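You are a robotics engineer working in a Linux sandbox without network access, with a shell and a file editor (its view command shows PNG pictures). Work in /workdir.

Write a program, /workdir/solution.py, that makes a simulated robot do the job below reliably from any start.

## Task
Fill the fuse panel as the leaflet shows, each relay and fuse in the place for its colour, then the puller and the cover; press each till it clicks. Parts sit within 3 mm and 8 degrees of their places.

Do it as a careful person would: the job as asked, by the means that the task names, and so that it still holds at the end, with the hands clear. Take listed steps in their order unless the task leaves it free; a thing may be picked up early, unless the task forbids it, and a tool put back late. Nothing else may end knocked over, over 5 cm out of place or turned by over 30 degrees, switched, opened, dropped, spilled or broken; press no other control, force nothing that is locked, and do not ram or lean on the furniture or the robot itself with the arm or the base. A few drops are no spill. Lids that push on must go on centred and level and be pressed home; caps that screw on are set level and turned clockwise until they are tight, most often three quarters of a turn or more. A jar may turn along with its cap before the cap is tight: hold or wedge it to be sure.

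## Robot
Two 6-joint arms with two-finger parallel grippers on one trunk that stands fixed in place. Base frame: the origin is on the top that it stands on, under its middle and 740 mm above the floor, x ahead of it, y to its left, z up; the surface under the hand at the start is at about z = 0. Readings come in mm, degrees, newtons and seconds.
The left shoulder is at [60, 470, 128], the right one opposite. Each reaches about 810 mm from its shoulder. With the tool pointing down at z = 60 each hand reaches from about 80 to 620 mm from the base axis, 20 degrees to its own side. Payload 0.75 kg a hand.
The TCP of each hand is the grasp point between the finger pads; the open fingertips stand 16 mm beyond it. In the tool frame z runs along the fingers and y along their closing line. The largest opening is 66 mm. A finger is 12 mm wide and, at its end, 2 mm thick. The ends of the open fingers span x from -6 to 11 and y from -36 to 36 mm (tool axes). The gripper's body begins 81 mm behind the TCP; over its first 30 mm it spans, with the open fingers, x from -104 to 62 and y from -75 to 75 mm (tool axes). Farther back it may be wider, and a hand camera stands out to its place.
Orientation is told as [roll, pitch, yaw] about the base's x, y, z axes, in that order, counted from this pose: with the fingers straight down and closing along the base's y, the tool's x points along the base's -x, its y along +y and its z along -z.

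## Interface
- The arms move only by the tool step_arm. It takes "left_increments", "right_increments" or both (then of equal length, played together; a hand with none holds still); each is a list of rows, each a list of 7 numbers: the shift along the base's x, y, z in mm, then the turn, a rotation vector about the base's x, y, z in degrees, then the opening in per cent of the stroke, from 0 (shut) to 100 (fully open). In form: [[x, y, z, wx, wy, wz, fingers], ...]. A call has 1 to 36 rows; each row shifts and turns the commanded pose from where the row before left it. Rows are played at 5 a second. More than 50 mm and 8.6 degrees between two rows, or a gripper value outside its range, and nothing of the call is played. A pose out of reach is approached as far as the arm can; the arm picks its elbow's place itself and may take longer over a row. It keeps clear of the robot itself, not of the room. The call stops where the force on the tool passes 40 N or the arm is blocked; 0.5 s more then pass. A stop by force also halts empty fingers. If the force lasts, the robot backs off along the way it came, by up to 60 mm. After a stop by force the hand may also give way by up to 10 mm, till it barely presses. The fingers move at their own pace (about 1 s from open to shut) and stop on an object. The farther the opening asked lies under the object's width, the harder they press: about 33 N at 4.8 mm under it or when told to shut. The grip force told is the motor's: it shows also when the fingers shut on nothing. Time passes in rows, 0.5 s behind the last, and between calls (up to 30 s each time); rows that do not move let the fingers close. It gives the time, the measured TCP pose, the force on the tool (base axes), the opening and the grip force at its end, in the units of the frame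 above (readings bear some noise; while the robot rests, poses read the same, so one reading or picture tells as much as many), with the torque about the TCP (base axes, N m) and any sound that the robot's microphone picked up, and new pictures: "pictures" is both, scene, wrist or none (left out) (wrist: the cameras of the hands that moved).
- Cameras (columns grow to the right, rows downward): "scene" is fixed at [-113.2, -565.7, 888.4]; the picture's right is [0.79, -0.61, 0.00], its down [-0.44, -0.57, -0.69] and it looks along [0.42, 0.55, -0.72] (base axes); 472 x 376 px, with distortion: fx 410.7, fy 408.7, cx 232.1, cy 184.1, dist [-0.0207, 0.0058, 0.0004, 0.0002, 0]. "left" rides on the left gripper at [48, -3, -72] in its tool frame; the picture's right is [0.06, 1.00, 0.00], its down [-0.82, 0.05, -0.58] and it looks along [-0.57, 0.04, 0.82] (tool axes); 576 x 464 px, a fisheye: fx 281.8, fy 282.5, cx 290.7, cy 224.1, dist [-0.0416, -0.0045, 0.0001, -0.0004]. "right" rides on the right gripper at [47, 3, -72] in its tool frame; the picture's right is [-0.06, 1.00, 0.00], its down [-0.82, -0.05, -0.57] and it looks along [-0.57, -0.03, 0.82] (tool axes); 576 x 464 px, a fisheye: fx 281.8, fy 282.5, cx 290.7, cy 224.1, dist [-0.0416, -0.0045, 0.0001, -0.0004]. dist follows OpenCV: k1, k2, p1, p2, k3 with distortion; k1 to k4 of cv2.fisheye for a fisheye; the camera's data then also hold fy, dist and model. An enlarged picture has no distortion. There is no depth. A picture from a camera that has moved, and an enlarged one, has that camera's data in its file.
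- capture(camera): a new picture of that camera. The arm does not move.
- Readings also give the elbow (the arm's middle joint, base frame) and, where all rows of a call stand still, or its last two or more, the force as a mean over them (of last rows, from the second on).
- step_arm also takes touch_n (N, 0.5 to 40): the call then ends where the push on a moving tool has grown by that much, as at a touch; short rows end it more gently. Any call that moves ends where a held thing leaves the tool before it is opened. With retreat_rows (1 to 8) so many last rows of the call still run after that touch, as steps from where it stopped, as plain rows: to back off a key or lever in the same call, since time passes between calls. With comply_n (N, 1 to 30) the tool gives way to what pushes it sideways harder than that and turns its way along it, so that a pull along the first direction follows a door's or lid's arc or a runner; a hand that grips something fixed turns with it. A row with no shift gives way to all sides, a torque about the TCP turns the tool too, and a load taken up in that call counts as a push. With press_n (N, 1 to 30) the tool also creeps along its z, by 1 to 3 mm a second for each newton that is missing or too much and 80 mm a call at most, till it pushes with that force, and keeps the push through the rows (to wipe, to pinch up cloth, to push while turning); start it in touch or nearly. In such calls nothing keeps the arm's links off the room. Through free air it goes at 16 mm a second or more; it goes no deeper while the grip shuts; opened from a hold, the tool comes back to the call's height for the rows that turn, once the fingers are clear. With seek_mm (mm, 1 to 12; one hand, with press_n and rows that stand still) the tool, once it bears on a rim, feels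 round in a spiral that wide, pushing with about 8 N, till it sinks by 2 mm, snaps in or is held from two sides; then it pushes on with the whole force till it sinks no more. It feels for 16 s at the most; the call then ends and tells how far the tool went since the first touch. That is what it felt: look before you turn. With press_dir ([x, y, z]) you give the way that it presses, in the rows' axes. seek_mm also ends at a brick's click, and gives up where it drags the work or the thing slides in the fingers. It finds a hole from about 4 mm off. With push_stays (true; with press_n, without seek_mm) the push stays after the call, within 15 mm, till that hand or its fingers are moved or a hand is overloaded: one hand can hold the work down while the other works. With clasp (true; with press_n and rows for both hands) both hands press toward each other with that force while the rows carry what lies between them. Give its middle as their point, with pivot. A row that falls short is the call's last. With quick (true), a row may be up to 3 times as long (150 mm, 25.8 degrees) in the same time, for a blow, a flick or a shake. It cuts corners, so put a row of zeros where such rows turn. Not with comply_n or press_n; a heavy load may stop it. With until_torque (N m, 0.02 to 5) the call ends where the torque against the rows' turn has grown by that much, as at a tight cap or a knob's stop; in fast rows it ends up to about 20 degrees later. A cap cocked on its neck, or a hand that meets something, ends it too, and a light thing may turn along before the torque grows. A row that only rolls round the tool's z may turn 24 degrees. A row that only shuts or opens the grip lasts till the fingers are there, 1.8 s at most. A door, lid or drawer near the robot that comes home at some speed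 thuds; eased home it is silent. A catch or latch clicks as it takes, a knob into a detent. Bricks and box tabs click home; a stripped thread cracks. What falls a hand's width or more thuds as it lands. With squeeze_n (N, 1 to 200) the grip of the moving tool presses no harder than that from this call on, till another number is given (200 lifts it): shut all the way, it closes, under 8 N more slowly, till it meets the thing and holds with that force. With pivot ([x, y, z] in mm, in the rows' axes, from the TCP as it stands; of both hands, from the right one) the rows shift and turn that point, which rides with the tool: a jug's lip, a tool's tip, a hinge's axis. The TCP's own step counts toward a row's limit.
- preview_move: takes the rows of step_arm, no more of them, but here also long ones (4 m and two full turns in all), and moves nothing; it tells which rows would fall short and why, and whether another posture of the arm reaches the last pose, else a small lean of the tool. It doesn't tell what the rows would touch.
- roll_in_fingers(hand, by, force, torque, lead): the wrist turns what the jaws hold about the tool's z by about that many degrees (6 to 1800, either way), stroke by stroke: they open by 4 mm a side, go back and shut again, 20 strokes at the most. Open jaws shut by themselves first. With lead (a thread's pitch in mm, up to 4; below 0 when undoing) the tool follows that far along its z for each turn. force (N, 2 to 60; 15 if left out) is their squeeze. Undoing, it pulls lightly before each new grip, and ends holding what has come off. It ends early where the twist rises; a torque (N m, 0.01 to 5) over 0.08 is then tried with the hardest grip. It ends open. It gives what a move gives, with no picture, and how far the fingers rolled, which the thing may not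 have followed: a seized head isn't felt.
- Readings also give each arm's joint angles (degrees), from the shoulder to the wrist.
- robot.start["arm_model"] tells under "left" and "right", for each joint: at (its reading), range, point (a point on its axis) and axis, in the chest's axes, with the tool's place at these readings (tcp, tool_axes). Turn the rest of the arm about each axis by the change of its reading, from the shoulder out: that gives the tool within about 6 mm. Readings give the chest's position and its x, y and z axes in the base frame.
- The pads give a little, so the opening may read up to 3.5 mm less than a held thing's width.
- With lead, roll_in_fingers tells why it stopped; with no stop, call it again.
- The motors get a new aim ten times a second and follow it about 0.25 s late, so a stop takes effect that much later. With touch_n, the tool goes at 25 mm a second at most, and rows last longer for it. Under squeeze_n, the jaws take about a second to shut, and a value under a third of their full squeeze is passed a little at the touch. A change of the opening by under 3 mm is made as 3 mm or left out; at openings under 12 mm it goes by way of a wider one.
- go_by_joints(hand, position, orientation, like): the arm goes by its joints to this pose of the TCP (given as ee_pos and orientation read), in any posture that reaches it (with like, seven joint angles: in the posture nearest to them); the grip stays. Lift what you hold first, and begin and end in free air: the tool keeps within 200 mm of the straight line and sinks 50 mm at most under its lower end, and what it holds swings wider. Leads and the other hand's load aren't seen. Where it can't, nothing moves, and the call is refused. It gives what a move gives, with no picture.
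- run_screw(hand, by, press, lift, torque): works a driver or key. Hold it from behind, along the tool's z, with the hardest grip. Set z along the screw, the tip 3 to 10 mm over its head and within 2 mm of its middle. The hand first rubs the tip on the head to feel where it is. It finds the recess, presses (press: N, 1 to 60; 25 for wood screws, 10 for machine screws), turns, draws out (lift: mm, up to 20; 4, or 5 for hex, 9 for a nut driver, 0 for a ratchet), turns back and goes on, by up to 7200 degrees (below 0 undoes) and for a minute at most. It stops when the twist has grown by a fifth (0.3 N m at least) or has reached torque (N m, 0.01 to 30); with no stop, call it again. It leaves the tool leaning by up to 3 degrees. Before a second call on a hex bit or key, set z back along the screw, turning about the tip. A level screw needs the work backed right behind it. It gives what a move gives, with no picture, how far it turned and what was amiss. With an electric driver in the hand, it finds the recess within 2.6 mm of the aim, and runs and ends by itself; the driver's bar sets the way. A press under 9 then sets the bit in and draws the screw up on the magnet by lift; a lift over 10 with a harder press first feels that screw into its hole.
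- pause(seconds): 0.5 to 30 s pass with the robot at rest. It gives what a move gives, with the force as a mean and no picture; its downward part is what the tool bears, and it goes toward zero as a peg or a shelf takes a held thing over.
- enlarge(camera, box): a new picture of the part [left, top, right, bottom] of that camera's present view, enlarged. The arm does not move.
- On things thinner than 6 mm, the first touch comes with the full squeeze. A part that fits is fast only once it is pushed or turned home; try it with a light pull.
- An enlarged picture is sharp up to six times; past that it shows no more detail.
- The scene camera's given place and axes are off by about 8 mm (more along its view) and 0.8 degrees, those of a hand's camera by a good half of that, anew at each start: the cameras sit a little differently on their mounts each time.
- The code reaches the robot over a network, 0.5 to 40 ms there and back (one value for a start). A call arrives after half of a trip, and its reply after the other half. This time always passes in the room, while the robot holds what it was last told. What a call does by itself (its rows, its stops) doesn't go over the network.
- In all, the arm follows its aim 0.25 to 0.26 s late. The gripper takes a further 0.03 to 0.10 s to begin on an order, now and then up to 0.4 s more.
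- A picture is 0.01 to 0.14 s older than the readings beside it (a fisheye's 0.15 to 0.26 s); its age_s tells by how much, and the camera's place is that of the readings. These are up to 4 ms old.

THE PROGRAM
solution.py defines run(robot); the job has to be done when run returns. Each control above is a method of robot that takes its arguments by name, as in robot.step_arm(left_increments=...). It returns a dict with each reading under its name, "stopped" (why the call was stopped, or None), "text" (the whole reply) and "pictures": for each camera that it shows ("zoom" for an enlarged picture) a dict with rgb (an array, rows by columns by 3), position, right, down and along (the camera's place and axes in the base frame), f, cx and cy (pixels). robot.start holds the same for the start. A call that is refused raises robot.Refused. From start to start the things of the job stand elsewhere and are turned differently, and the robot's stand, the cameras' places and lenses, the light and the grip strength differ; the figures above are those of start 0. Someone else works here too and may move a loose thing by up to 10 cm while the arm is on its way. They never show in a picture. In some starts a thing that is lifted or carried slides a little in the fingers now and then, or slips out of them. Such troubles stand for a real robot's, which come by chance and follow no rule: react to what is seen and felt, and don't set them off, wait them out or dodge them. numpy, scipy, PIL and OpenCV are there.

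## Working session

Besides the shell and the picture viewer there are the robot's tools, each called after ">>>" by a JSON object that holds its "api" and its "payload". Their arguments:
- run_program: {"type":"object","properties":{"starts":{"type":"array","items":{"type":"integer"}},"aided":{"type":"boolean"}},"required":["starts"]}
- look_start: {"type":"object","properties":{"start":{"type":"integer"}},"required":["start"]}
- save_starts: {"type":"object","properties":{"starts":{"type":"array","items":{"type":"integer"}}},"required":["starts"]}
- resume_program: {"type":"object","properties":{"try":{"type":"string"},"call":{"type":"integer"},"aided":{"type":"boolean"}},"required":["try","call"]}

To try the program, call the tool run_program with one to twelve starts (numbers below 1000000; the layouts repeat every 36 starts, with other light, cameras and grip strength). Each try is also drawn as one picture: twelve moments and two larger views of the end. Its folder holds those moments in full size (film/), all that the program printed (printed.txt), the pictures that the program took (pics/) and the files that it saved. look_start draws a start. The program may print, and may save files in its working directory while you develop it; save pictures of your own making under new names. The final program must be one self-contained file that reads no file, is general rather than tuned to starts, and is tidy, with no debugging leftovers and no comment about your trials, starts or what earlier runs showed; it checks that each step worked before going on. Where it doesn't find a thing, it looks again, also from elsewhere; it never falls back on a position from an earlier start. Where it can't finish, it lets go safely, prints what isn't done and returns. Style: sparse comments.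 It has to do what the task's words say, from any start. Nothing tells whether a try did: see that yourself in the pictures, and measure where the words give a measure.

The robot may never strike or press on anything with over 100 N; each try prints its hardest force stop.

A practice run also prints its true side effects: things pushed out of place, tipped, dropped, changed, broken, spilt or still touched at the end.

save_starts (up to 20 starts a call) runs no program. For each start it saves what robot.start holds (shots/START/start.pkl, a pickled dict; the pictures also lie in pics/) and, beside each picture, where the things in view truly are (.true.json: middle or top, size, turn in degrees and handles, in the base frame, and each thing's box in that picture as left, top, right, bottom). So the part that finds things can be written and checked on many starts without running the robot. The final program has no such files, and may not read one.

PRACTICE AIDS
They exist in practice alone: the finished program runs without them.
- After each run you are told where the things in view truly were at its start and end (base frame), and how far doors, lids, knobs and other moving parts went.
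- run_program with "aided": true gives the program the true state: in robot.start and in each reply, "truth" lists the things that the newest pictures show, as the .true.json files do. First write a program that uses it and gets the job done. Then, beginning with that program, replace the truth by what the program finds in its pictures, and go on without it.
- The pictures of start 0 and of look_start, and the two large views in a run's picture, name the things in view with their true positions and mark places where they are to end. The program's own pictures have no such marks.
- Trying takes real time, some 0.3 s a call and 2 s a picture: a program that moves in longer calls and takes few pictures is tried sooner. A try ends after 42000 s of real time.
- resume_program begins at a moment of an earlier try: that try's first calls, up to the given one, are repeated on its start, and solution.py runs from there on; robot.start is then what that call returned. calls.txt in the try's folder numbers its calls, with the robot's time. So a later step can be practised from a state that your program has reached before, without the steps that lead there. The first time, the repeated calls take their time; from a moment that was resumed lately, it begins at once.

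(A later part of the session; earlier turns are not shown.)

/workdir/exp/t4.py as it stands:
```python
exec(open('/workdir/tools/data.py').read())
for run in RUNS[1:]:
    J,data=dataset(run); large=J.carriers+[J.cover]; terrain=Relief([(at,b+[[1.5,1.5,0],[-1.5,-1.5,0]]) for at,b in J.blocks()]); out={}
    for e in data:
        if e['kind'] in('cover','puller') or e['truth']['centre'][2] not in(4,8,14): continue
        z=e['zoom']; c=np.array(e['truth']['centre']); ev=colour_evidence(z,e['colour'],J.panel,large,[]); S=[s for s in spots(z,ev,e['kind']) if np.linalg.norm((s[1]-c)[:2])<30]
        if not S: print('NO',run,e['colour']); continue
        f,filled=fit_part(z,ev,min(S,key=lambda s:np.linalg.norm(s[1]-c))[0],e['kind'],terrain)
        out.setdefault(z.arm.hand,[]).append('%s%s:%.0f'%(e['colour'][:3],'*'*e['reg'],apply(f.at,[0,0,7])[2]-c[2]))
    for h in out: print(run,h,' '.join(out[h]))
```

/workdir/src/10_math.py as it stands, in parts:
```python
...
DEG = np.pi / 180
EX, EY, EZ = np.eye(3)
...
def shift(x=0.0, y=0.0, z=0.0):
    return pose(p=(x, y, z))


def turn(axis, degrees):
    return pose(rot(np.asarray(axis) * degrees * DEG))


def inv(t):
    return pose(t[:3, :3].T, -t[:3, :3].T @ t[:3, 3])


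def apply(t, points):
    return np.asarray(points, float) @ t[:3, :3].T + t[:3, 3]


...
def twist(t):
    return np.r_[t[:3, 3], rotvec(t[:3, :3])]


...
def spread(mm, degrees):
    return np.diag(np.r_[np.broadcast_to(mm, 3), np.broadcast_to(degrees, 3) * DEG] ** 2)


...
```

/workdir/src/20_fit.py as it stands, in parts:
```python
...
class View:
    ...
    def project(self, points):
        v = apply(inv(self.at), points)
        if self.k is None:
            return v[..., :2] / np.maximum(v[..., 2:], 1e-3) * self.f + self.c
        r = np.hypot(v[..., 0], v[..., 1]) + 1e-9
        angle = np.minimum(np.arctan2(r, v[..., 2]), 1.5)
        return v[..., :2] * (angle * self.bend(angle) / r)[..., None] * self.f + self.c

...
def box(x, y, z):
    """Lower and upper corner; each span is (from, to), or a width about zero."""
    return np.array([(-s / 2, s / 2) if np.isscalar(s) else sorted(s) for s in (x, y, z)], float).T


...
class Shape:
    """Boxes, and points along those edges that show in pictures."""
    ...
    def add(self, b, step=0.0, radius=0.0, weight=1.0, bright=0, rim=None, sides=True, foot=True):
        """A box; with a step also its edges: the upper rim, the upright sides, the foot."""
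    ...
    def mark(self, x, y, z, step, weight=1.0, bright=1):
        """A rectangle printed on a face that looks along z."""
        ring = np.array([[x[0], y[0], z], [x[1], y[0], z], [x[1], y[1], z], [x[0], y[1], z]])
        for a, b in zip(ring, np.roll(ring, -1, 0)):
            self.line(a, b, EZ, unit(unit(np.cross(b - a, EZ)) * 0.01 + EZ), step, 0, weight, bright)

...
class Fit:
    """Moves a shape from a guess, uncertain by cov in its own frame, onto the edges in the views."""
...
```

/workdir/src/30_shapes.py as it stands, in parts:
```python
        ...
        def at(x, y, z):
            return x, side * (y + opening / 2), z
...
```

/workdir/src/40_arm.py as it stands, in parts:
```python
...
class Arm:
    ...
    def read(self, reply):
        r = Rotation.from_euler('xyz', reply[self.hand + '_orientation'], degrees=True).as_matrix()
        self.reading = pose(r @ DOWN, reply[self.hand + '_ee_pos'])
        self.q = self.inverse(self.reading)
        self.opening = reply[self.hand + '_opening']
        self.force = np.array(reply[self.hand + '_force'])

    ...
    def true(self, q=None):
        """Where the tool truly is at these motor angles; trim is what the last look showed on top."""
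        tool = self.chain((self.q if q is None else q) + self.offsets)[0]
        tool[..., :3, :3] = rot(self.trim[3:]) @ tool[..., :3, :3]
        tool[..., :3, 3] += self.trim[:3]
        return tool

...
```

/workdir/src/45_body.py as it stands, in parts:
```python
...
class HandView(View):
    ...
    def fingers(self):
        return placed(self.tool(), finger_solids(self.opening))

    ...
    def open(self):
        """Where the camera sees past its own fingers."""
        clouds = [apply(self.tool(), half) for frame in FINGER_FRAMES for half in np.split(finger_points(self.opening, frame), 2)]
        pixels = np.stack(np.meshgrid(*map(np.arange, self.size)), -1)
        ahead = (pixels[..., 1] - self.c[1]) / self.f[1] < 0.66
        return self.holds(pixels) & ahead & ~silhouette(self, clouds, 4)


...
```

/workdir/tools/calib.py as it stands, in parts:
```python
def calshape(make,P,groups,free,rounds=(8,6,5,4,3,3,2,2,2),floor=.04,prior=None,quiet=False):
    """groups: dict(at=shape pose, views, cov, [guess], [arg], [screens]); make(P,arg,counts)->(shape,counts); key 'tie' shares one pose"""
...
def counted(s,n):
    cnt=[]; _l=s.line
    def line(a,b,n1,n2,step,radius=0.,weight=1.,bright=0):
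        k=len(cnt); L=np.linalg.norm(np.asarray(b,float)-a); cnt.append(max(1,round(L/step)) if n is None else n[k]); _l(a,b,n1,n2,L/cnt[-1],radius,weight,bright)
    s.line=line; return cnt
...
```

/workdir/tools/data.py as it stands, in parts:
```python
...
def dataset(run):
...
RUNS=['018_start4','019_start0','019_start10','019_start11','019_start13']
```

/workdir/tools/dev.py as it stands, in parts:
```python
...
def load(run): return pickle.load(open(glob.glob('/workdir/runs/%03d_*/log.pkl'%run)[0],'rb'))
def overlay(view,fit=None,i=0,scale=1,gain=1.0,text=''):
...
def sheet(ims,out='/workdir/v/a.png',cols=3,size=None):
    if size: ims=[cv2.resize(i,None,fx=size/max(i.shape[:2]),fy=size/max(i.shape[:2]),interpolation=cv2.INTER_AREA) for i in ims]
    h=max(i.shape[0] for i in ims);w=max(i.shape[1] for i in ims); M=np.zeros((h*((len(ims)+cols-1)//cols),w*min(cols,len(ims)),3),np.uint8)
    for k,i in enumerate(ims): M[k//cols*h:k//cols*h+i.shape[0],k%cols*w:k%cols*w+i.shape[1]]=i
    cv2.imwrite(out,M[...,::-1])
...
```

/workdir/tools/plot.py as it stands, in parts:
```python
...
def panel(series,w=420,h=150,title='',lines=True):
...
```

View /workdir/start0/pics/000_scene.png

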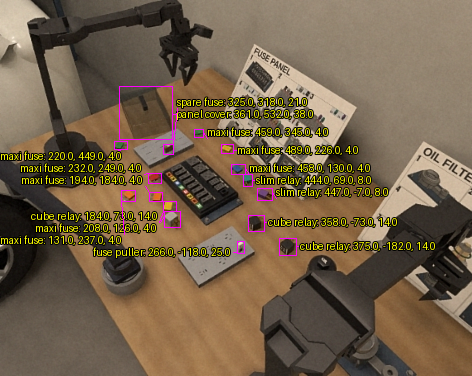

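```bash
cd /workdir; time python3 exp/t3.py; python3 exp/t4.py
```

```text
start0 green [220. 449.   4.] area 0.97 fill 0.98 share 0.94 lead 21 tilt 1 [-3.1  -0.28 -6.84] False
start0 green [459. 345.   4.] area 0.97 fill 0.99 share 0.95 lead 18 tilt 0 [-2.7   0.74 -5.94] False
start0 red [232. 249.   4.] area 0.98 fill 0.99 share 0.97 lead 22 tilt 1 [-2.57 -1.56 -5.29] True
start0 purple [447.  -7.   8.] area 0.88 fill 0.87 share 0.55 lead 2 tilt 34 [-8.39 -1.67 14.64] True
start10 yellow [270. 103.  12.] area 1.23 fill 0.91 share 0.90 lead 23 tilt 8 [ 3.21  1.43 -0.56] True
start10 green [466.  88.   4.] area 0.98 fill 0.98 share 0.86 lead 21 tilt 1 [ 1.82  0.62 -4.69] True
start10 black [ 433. -243.   14.] area 0.91 fill 0.90 share 0.90 lead 11 tilt 1 [ 2.   -1.3  -5.18] False
start11 yellow [101. 270.   4.] area 0.92 fill 0.92 share 0.95 lead 42 tilt 2 [ 3.13  4.8  -2.94] False
019_start11 orange [195. 209.   4.] NO SPOT
start11 blue [343. 183.  10.] area 0.98 fill 0.91 share 0.89 lead 35 tilt 31 [ 4.39  1.53 -0.84] True
start11 blue [343. 183.  10.] area 0.91 fill 0.97 share 0.95 lead 27 tilt 29 [3.31 2.22 0.28] True
start11 green [340. 161.  10.] area 1.00 fill 0.93 share 0.78 lead 16 tilt 10 [ 4.28  1.79 -0.32] True
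start11 green [460. 105.   4.] area 0.87 fill 0.93 share 0.97 lead 32 tilt 2 [ 5.2   6.89 -1.57] False
start11 orange [170.  47.   4.] area 0.48 fill 0.56 share 0.48 lead 8 tilt 21 [14.17 -2.32 16.42] True
start11 grey [479.  39.  14.] area 1.03 fill 0.86 share 0.98 lead 17 tilt 1 [5.27 4.52 1.95] False
start11 red [427.  32.   4.] area 0.97 fill 0.96 share 0.78 lead 10 tilt 13 [4.08 0.28 1.29] True
start13 blue [174. 137.   4.] area 0.64 fill 0.72 share 0.52 lead 4 tilt 24 [11.39  2.55 11.99] True
start13 orange [390. 119.   6.] area 1.14 fill 0.98 share 0.99 lead 24 tilt 20 [0.24 0.03 0.37] False
start13 orange [390. 119.   6.] area 1.06 fill 0.99 share 0.96 lead 24 tilt 19 [ 0.98  0.61 -0.83] False
start13 green [457. 111.   4.] area 0.76 fill 0.92 share 1.00 lead 26 tilt 3 [-0.48 -4.8  -2.53] True
start13 purple [456. -21.   8.] area 1.09 fill 0.96 share 0.77 lead 11 tilt 8 [-0.27 -2.27  1.79] False
start13 teal [ 113. -203.    8.] area 0.97 fill 0.97 share 0.81 lead 7 tilt 5 [-1.58 -0.32 -3.76] False
start13 grey [ 322. -350.   14.] area 0.92 fill 0.96 share 0.65 lead 8 tilt 14 [-0.55  3.37 -0.17] True
83
[[ 0.48  0.56  0.48  2.11  0.09 -8.39 -4.8  -6.84  0.07]
 [ 0.87  0.86  0.75  7.7   0.2  -2.56 -2.32 -4.6   0.08]
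 [ 0.99  0.97  0.94 23.12  0.74  1.09  0.15 -1.43  0.19]
 [ 1.11  1.01  1.   33.12 20.89  5.27  3.72  1.74  0.38]
 [ 1.24  1.04  1.   41.97 34.43 14.17  6.89 16.42  0.45]]
019_start0 left gre:-7 gre:-3 gre:-6 gre:-2 red*:-5 red*:-2 ora*:-1 ora*:-1 yel:-2 yel:-1 ora*:-4 ora*:-1 blu:-2 blu:-1 yel*:-3 yel*:-2 gre*:-1 tea*:-0
019_start0 right pur*:15 bla:-1 bla:-2
019_start10 left ora*:-1 ora*:1 ora:-0 ora:0 yel:1 yel:-1 gre:1 gre*:-5 gre*:-3 gre*:-2 pur*:-1
019_start10 right red*:-3 red*:1 gre:0 bla*:-1 tea*:-2 blu:-3 blu*:-3 bla:-5
NO 019_start11 orange
019_start11 left yel*:0 yel:-3 ora*:1 tea*:-1 gre:-0 gre:-1 ora*:16 ora*:-0 gre:2 red:1 red*:1
019_start11 right yel*:-1 yel*:-2 pur:-3 bla:-1 bla:-1
019_start13 left ora:-2 ora:-2 red:-1 red:-2 gre:-2 gre:-1 blu*:12 blu*:1 gre:-2 gre*:-2 yel*:-2 yel*:-2
019_start13 right pur:2 yel*:-1 yel*:-1 bla*:-2 tea:-4 bla*:-2 gre*:-0
real	0m22.198s
user	0m21.517s
sys	0m0.629s
```

```bash
cd /workdir; cat > exp/t5.py <<'E'
exec(open('/workdir/tools/data.py').read())
ims=[]
for run in RUNS[1:]:
    J,data=dataset(run)
    for e in data:
        if e['kind']=='puller':
            z=e['zoom']; c=np.array(e['truth']['centre']); u=z.project(c+[0,0,5]).astype(int).clip(110,z.size-110)
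            ims.append(cv2.resize(z.rgb[u[1]-110:u[1]+110,u[0]-110:u[0]+110],(330,330),interpolation=cv2.INTER_CUBIC))
            print(run,e['truth'],[np.round(apply(inv(k.at),c),1) for k in J.carriers],[round(np.arctan2(k.at[1,0],k.at[0,0])/DEG) for k in J.carriers])
sheet(ims,cols=4)
E
python3 exp/t5.py; cat tools/calib.py
```

```text
019_start0 {'name': 'fuse puller', 'centre': [266.0, -118.0, 25.0], 'size': [8.0, 13.0, 42.0], 'yaw': -93.0, 'tilt': 0, 'foot_top_z': [4.0, 46.0]} [array([-56. ,  25.3,  25.5]), array([ -57.8, -467.9,   25.7])] [178, 0]
019_start0 {'name': 'fuse puller', 'centre': [266.0, -118.0, 25.0], 'size': [8.0, 13.0, 42.0], 'yaw': -93.0, 'tilt': 0, 'foot_top_z': [4.0, 46.0]} [array([-56. ,  25.3,  25.5]), array([ -57.8, -467.9,   25.7])] [178, 0]
019_start10 {'name': 'fuse puller', 'centre': [275.0, -308.0, 25.0], 'size': [8.0, 13.0, 42.0], 'yaw': -112.0, 'tilt': 0, 'foot_top_z': [4.0, 46.0]} [array([ -55.5, -507.7,   24. ]), array([-53.6,  28.6,  25.2])] [0, 157]
019_start10 {'name': 'fuse puller', 'centre': [275.0, -308.0, 25.0], 'size': [8.0, 13.0, 42.0], 'yaw': -112.0, 'tilt': 0, 'foot_top_z': [4.0, 46.0]} [array([ -55.5, -507.7,   24. ]), array([-53.6,  28.6,  25.2])] [0, 157]
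019_start11 {'name': 'fuse puller', 'centre': [326.0, -192.0, 25.0], 'size': [8.0, 13.0, 42.0], 'yaw': -86.0, 'tilt': 0, 'foot_top_z': [4.0, 46.0]} [array([ 54.6, -27.7,  25.4]), array([  -0.2, -443.4,   24.1])] [4, -1]
019_start11 {'name': 'fuse puller', 'centre': [326.0, -192.0, 25.0], 'size': [8.0, 13.0, 42.0], 'yaw': -86.0, 'tilt': 0, 'foot_top_z': [4.0, 46.0]} [array([ 54.6, -27.7,  25.4]), array([  -0.2, -443.4,   24.1])] [4, -1]
019_start13 {'name': 'fuse puller', 'centre': [431.0, -225.0, 25.0], 'size': [8.0, 13.0, 42.0], 'yaw': -84.0, 'tilt': 0, 'foot_top_z': [4.0, 46.0]} [array([ 56.7, -24.3,  24.7]), array([ 107.8, -422.9,   24.7])] [5, 0]
019_start13 {'name': 'fuse puller', 'centre': [431.0, -225.0, 25.0], 'size': [8.0, 13.0, 42.0], 'yaw': -84.0, 'tilt': 0, 'foot_top_z': [4.0, 46.0]} [array([ 56.7, -24.3,  24.7]), array([ 107.8, -422.9,   24.7])] [5, 0]
def calshape(make,P,groups,free,rounds=(8,6,5,4,3,3,2,2,2),floor=.04,prior=None,quiet=False):
    """groups: dict(at=shape pose, views, cov, [guess], [arg], [screens]); make(P,arg,counts)->(shape,counts); key 'tie' shares one pose"""
    P=dict(P); P0=dict(P); ties=sorted({g.get('tie',i) for i,g in enumerate(groups)},key=str); m=len(free); N=m+6*len(ties)
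    for g in groups: g.setdefault('guess',g['at'].copy())
    for reach in rounds:
        data=[]; cache={}
        for i,g in enumerate(groups):
            a=g.get('arg')
            if a not in cache:
                s,cnt=make(P,a,None); cache[a]=(s,np.stack([(make({**P,k:P[k]+.01},a,cnt)[0].points[:,:3]-s.points[:,:3])/.01 for k in free],-1) if m else np.zeros((len(s.points),3,0)))
            s,D=cache[a]; o=m+6*ties.index(g.get('tie',i))
            for v in g['views']:
                e=edge_profiles(s,g['at'],v,g.get('screens',()),int(np.ceil(reach))+2)
                if e is None: continue
                J=np.zeros((len(e['u']),N)); J[:,:m]=np.einsum('ni,nik->nk',e['jac'][:,:3],D[e['index']]); J[:,o:o+6]=e['jac']
                data.append((J,*ridges(e['strength'],floor),e['weight']))
        where=data[0][1]; J=np.concatenate([d[0] for d in data]); worth=np.concatenate([d[2] for d in data]); weight=np.concatenate([d[3] for d in data]); where=np.concatenate([d[1] for d in data])
        info=np.zeros((N,N)); off=np.zeros(N); info[range(m),range(m)]=[1/(prior or {}).get(k,3)**2 for k in free]; off[:m]=[P[k]-P0[k] for k in free]
        for i,g in enumerate(groups):
            o=m+6*ties.index(g.get('tie',i)); info[o:o+6,o:o+6]=np.linalg.inv(g['cov']); off[o:o+6]=twist(inv(g['guess'])@g['at'])
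        d=np.zeros(N); rows=np.arange(len(J))
        for width in np.array([1,.7,.5,.4])*reach:
            gap=where-(J@d)[:,None]; pick=np.argmax(worth*np.exp(-(gap/(1.5*width))**2/2),1); miss,found=gap[rows,pick],worth[rows,pick]
            w=weight*found/(1+(miss/width)**2)**2; H=J.T*w@J+info; d=d+np.linalg.solve(H,J.T@(w*miss)-info@(off+d))
        for k,x in zip(free,d): P[k]+=x
        for i,g in enumerate(groups):
            o=m+6*ties.index(g.get('tie',i)); g['at']=g['at']@from_twist(d[o:o+6])
    sd=np.sqrt(np.diag(np.linalg.inv(H)))[:m]
    if not quiet: print('inl',((np.abs(miss)<1)&(found>0)).mean(),'med',np.median(np.abs(miss[found>0])),' '.join('%s=%.3f(%.2f)'%(k,P[k],s) for k,s in zip(free,sd)))
    return P
def counted(s,n):
    cnt=[]; _l=s.line
    def line(a,b,n1,n2,step,radius=0.,weight=1.,bright=0):
        k=len(cnt); L=np.linalg.norm(np.asarray(b,float)-a); cnt.append(max(1,round(L/step)) if n is None else n[k]); _l(a,b,n1,n2,L/cnt[-1],radius,weight,bright)
    s.line=line; return cnt
def told_tool(r,h): return pose(Rotation.from_euler('xyz',r[h+'_orientation'],degrees=True).as_matrix()@np.diag([-1.,1,-1]),r[h+'_ee_pos'])
```

View /workdir/v/a.png

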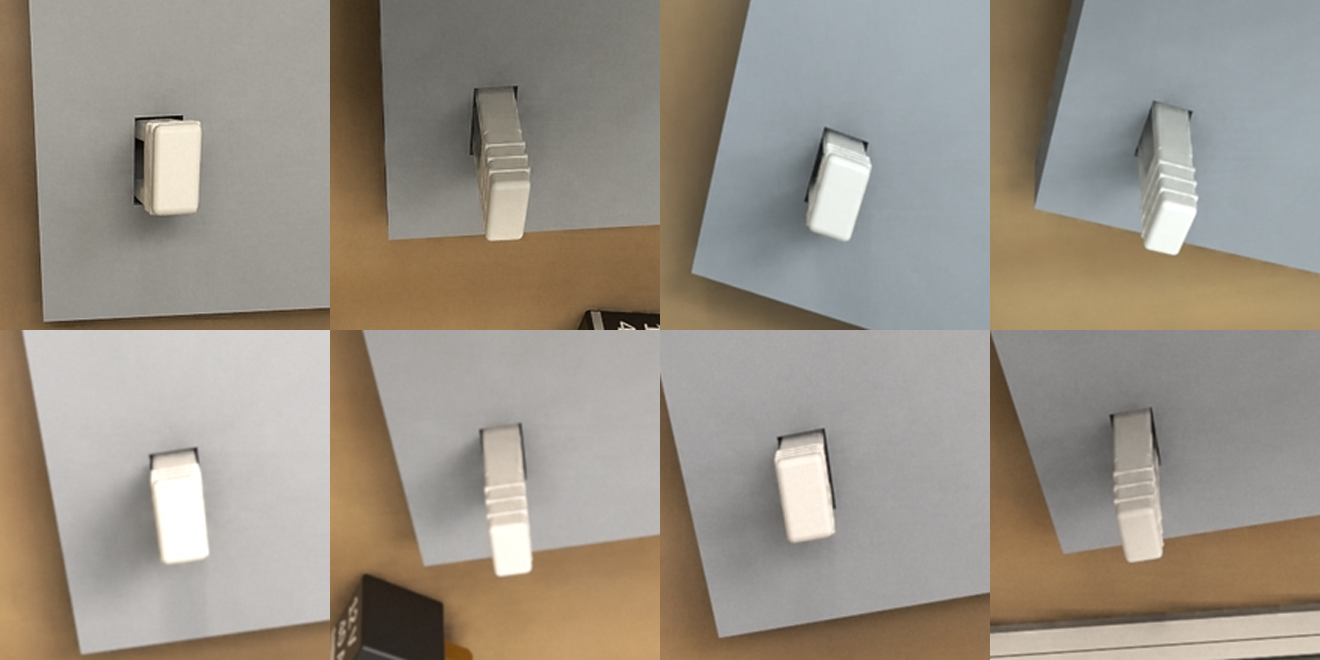

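```bash
cd /workdir; cat > exp/t6.py <<'E'
exec(open('/workdir/tools/data.py').read())
ims=[]
for run in RUNS[1:]:
    J,data=dataset(run); k=0
    for e in data:
        if e['kind']=='cover':
            k+=1
            if run in RUNS[1:3]: ims.append(e['zoom'].rgb)
            if k==1: print(run,e['truth'],twist(J.cover.at)*[1,1,1,57.3,57.3,57.3],e['zoom'].arm.hand,twist(J.panel.at)*[1,1,1,57.3,57.3,57.3])
sheet(ims,cols=3,size=480)
import json
for s in range(20):
    T=json.load(open(f'/workdir/shots/{s}/pics/000_scene.true.json')) if glob.glob(f'/workdir/shots/{s}/pics/000_scene.true.json') else json.load(open(glob.glob(f'/workdir/shots/{s}/**/*scene.true.json',recursive=True)[0]))
    T=T if isinstance(T,list) else T.get('things',T)
    print(s,[(t['name'][:5],t['centre'],t['yaw']) for t in T if t['name'] in('panel cover','fuse puller','fuse panel')])
E
python3 exp/t6.py
```

```text
019_start0 {'name': 'panel cover', 'centre': [361.0, 532.0, 38.0], 'size': [202.0, 132.0, 76.0], 'yaw': 74.0, 'tilt': 0, 'foot_top_z': [0.0, 76.0]} [358.87 533.46  -0.82   0.01   0.02  74.37] left [313.22 134.95  -0.    -0.    -0.     0.3 ]
019_start10 {'name': 'panel cover', 'centre': [363.0, 425.0, 38.0], 'size': [202.0, 132.0, 76.0], 'yaw': 179.0, 'tilt': 0, 'foot_top_z': [0.0, 76.0]} [366.1  425.11  -2.08   0.02  -0.01  -0.44] left [318.71 -14.66   0.     0.    -0.     0.17]
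019_start11 {'name': 'panel cover', 'centre': [366.0, 430.0, 38.0], 'size': [202.0, 132.0, 76.0], 'yaw': -158.0, 'tilt': 0, 'foot_top_z': [0.0, 76.0]} [368.32 428.8   -0.96   0.02   0.07  22.43] left [318.67  36.75  -0.     0.    -0.    -0.45]
019_start13 {'name': 'panel cover', 'centre': [417.0, 414.0, 38.0], 'size': [202.0, 132.0, 76.0], 'yaw': -176.0, 'tilt': 0, 'foot_top_z': [0.0, 76.0]} [415.8  410.13  -0.54   0.03   0.11   4.29] left [314.61 -16.19  -0.    -0.    -0.    -0.3 ]
0 [('fuse ', [266.0, -118.0, 25.0], -93.0), ('panel', [361.0, 532.0, 38.0], 74.0)]
1 [('fuse ', [388.0, -199.0, 25.0], -90.0), ('panel', [366.0, 440.0, 38.0], 138.0)]
2 [('fuse ', [381.0, -206.0, 25.0], -90.0), ('panel', [327.0, 481.0, 38.0], -179.0)]
3 [('fuse ', [243.0, -202.0, 25.0], -108.0), ('panel', [310.0, 465.0, 38.0], -3.0)]
4 [('fuse ', [386.0, -238.0, 25.0], -84.0), ('panel', [471.0, 438.0, 38.0], -86.0)]
5 [('fuse ', [434.0, -247.0, 25.0], -91.0), ('panel', [384.0, 448.0, 38.0], -141.0)]
6 [('fuse ', [366.0, -149.0, 25.0], -78.0), ('panel', [388.0, 494.0, 38.0], 54.0)]
7 [('fuse ', [376.0, -157.0, 25.0], -87.0), ('panel', [356.0, 486.0, 38.0], -94.0)]
8 [('fuse ', [375.0, -203.0, 25.0], -88.0), ('panel', [349.0, 419.0, 38.0], -93.0)]
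9 [('fuse ', [352.0, -203.0, 25.0], -94.0), ('panel', [315.0, 441.0, 38.0], -139.0)]
10 [('fuse ', [275.0, -308.0, 25.0], -112.0), ('panel', [363.0, 425.0, 38.0], 179.0)]
11 [('fuse ', [326.0, -192.0, 25.0], -86.0), ('panel', [366.0, 430.0, 38.0], -158.0)]
12 [('fuse ', [317.0, -264.0, 25.0], -75.0), ('panel', [256.0, 390.0, 38.0], -113.0)]
13 [('fuse ', [431.0, -225.0, 25.0], -84.0), ('panel', [417.0, 414.0, 38.0], -176.0)]
14 [('fuse ', [381.0, -206.0, 25.0], -90.0), ('panel', [424.0, 436.0, 38.0], 132.0)]
15 [('fuse ', [381.0, -256.0, 25.0], -90.0), ('panel', [391.0, 390.0, 38.0], 174.0)]
16 [('fuse ', [375.0, -162.0, 25.0], -97.0), ('panel', [469.0, 555.0, 38.0], 2.0)]
17 [('fuse ', [386.0, -111.0, 25.0], -90.0), ('panel', [316.0, 543.0, 38.0], -9.0)]
18 [('fuse ', [312.0, -309.0, 25.0], -111.0), ('panel', [293.0, 338.0, 38.0], 0.0)]
19 [('fuse ', [344.0, -178.0, 25.0], -97.0), ('panel', [321.0, 495.0, 38.0], -102.0)]
```

View /workdir/v/a.png

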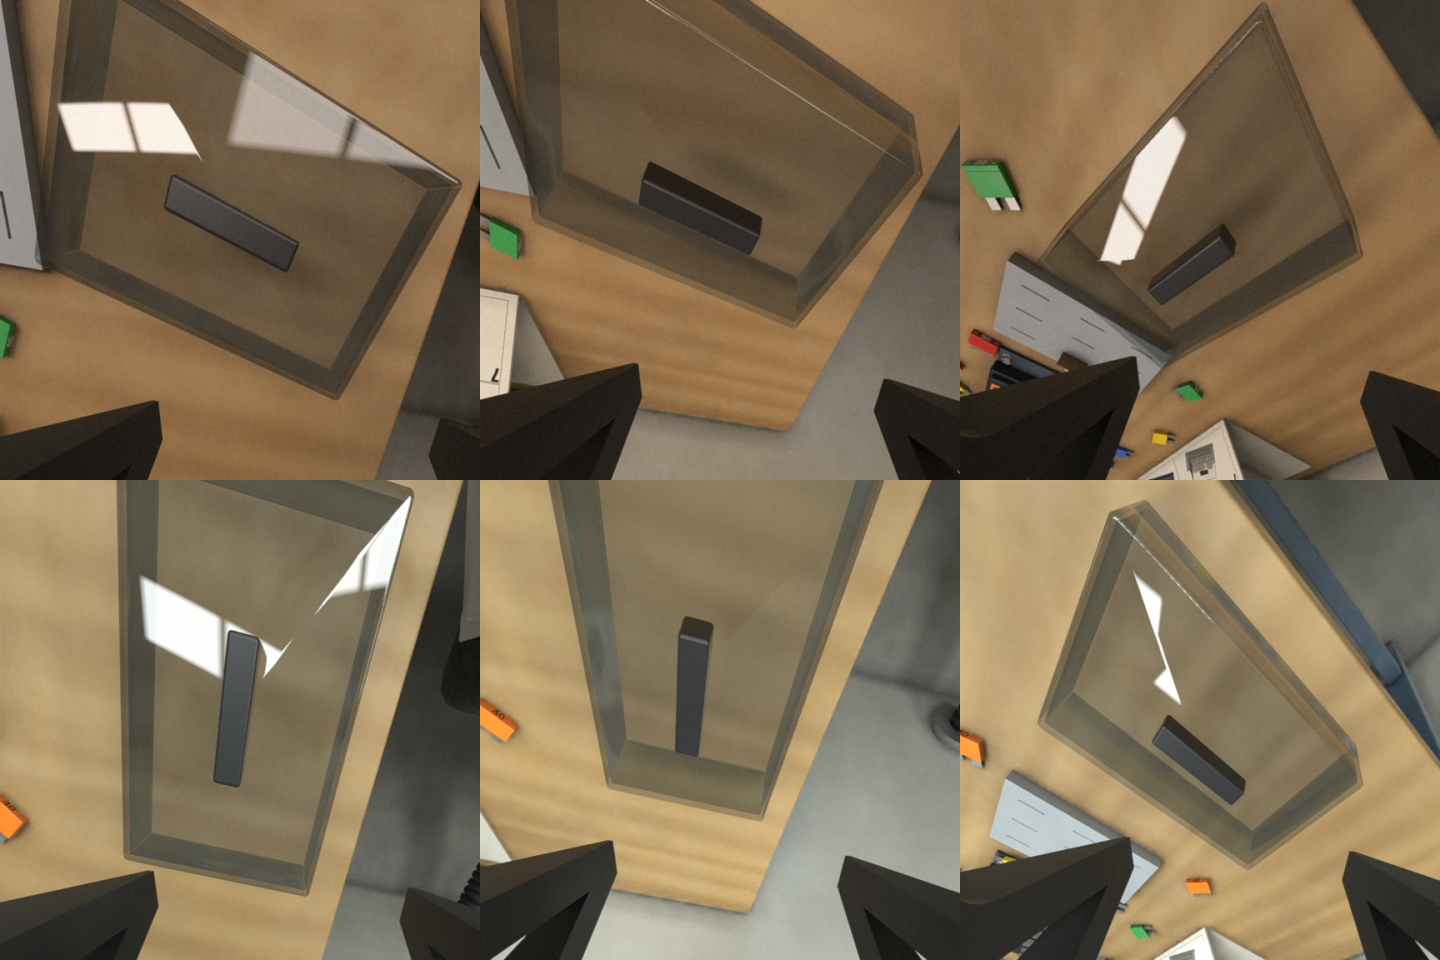

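```bash
cd /workdir; cat > exp/calcover.py <<'E'
exec(open('/workdir/tools/data.py').read())
def make(P,a,n):
    s=Shape(); cnt=counted(s,n)
    s.add(box(202,P['W'],(0,P['H'])),4,P['r']); s.solids.clear()
    s.mark((-P['Li']/2,P['Li']/2),(-P['Wi']/2,P['Wi']/2),0,4)
    s.add(box(P['hl'],P['hw'],(P['H'],P['hz'])),1.5,1)
    return s,cnt
def makep(P,a,n):
    s=Shape(); cnt=counted(s,n)
    s.add(box(P['l'],P['w'],(P['rib'],42)),.7,P['r'],sides=False,foot=False,bright=1)
    s.add(box(P['rl'],P['rw'],(P['h0'],P['rib'])),1.2,.5,rim=False,foot=False,weight=.5)
    for k in(-1,1): s.add(box((k*P['li'],k*P['lo']),P['lw'],(12,P['h0'])),1.2,.5,rim=False,foot=False)
    s.mark((-P['sl']/2,P['sl']/2),(-P['sw']/2,P['sw']/2),12,.8,bright=0)
    return s,cnt
G=[];H=[]; P=dict(W=132,H=62,r=1,Li=197,Wi=127,hl=60,hw=12,hz=76); Q=dict(l=12.6,w=7,rib=39,r=1,rl=13,rw=8,h0=26,li=4,lo=6.3,lw=7,sl=15,sw=9)
for run in RUNS[1:]:
    J,data=dataset(run)
    for e in data:
        z=e['zoom']
        if e['kind']=='cover':
            f=Fit(make(P,0,None)[0],J.cover.at,spread([4,4,2],[1,1,2]),[z],z.fingers(),floor=.025); print(round(f.share,2),end=' ')
            G.append(dict(at=f.at,views=[z],cov=spread([4,4,2],[1,1,2]),screens=z.fingers()))
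        if e['kind']=='puller':
            t=e['truth']; g=shift(*t['centre'][:2],4)@turn(EZ,t['yaw']+90)
            f=Fit(makep(Q,0,None)[0],g,spread([3,3,1],[1,1,2]),[z],floor=.03); print('p',round(f.share,2),end=' ')
            H.append(dict(at=f.at,views=[z],cov=spread([3,3,1],[1,1,2])))
P=calshape(make,P,G,['W','H','Li','Wi','hl','hw','hz'],floor=.025)
Q=calshape(makep,Q,H,['l','w','rl','rw','lo','lw','sl','sw'],rounds=(4,3,3,2,2,2),floor=.03)
ims=[]
for g in G[:3]:
    f=Fit(make(P,0,None)[0],g['at'],spread(1,.5),g['views'],g['screens'],floor=.025,searches=0); ims.append(overlay(g['views'][0],f,text='%.2f'%f.share))
for g in H[:6:2]+H[1:6:2]:
    z=g['views'][0]; f=Fit(makep(Q,0,None)[0],g['at'],spread(1,.5),[z],floor=.03,searches=0); u=(z.project(apply(f.at,[0,0,28]))*3).astype(int); im=overlay(z,f,scale=3); ims.append(im[max(0,u[1]-200):u[1]+200,u[0]-200:u[0]+200]); print(round(f.share,2),end=' ')
sheet(ims[:3]+ims[4:5]+ims[6:8],cols=3,size=420)
E
python3 exp/calcover.py
```

```text
0.78 0.64 0.76 p 0.84 p 0.75 0.73 0.57 0.61 p 0.71 p 0.76 0.72 0.61 0.51 p 0.7 p 0.7 0.76 0.67 0.61 p 0.71 p 0.84 inl 0.9115153655951961 med 0.2153136386391852 W=132.219(0.06) H=57.778(0.18) Li=196.894(0.14) Wi=126.706(0.10) hl=69.838(0.07) hw=15.659(0.04) hz=74.834(0.21)
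inl 0.8870813397129187 med 0.2383286107590128 l=13.629(0.10) w=8.158(0.05) rl=12.783(0.68) rw=8.177(0.18) lo=6.705(0.26) lw=7.888(0.10) sl=13.728(0.26) sw=8.524(0.10)
1.0 0.71 0.91 0.94 0.97 0.97 
```

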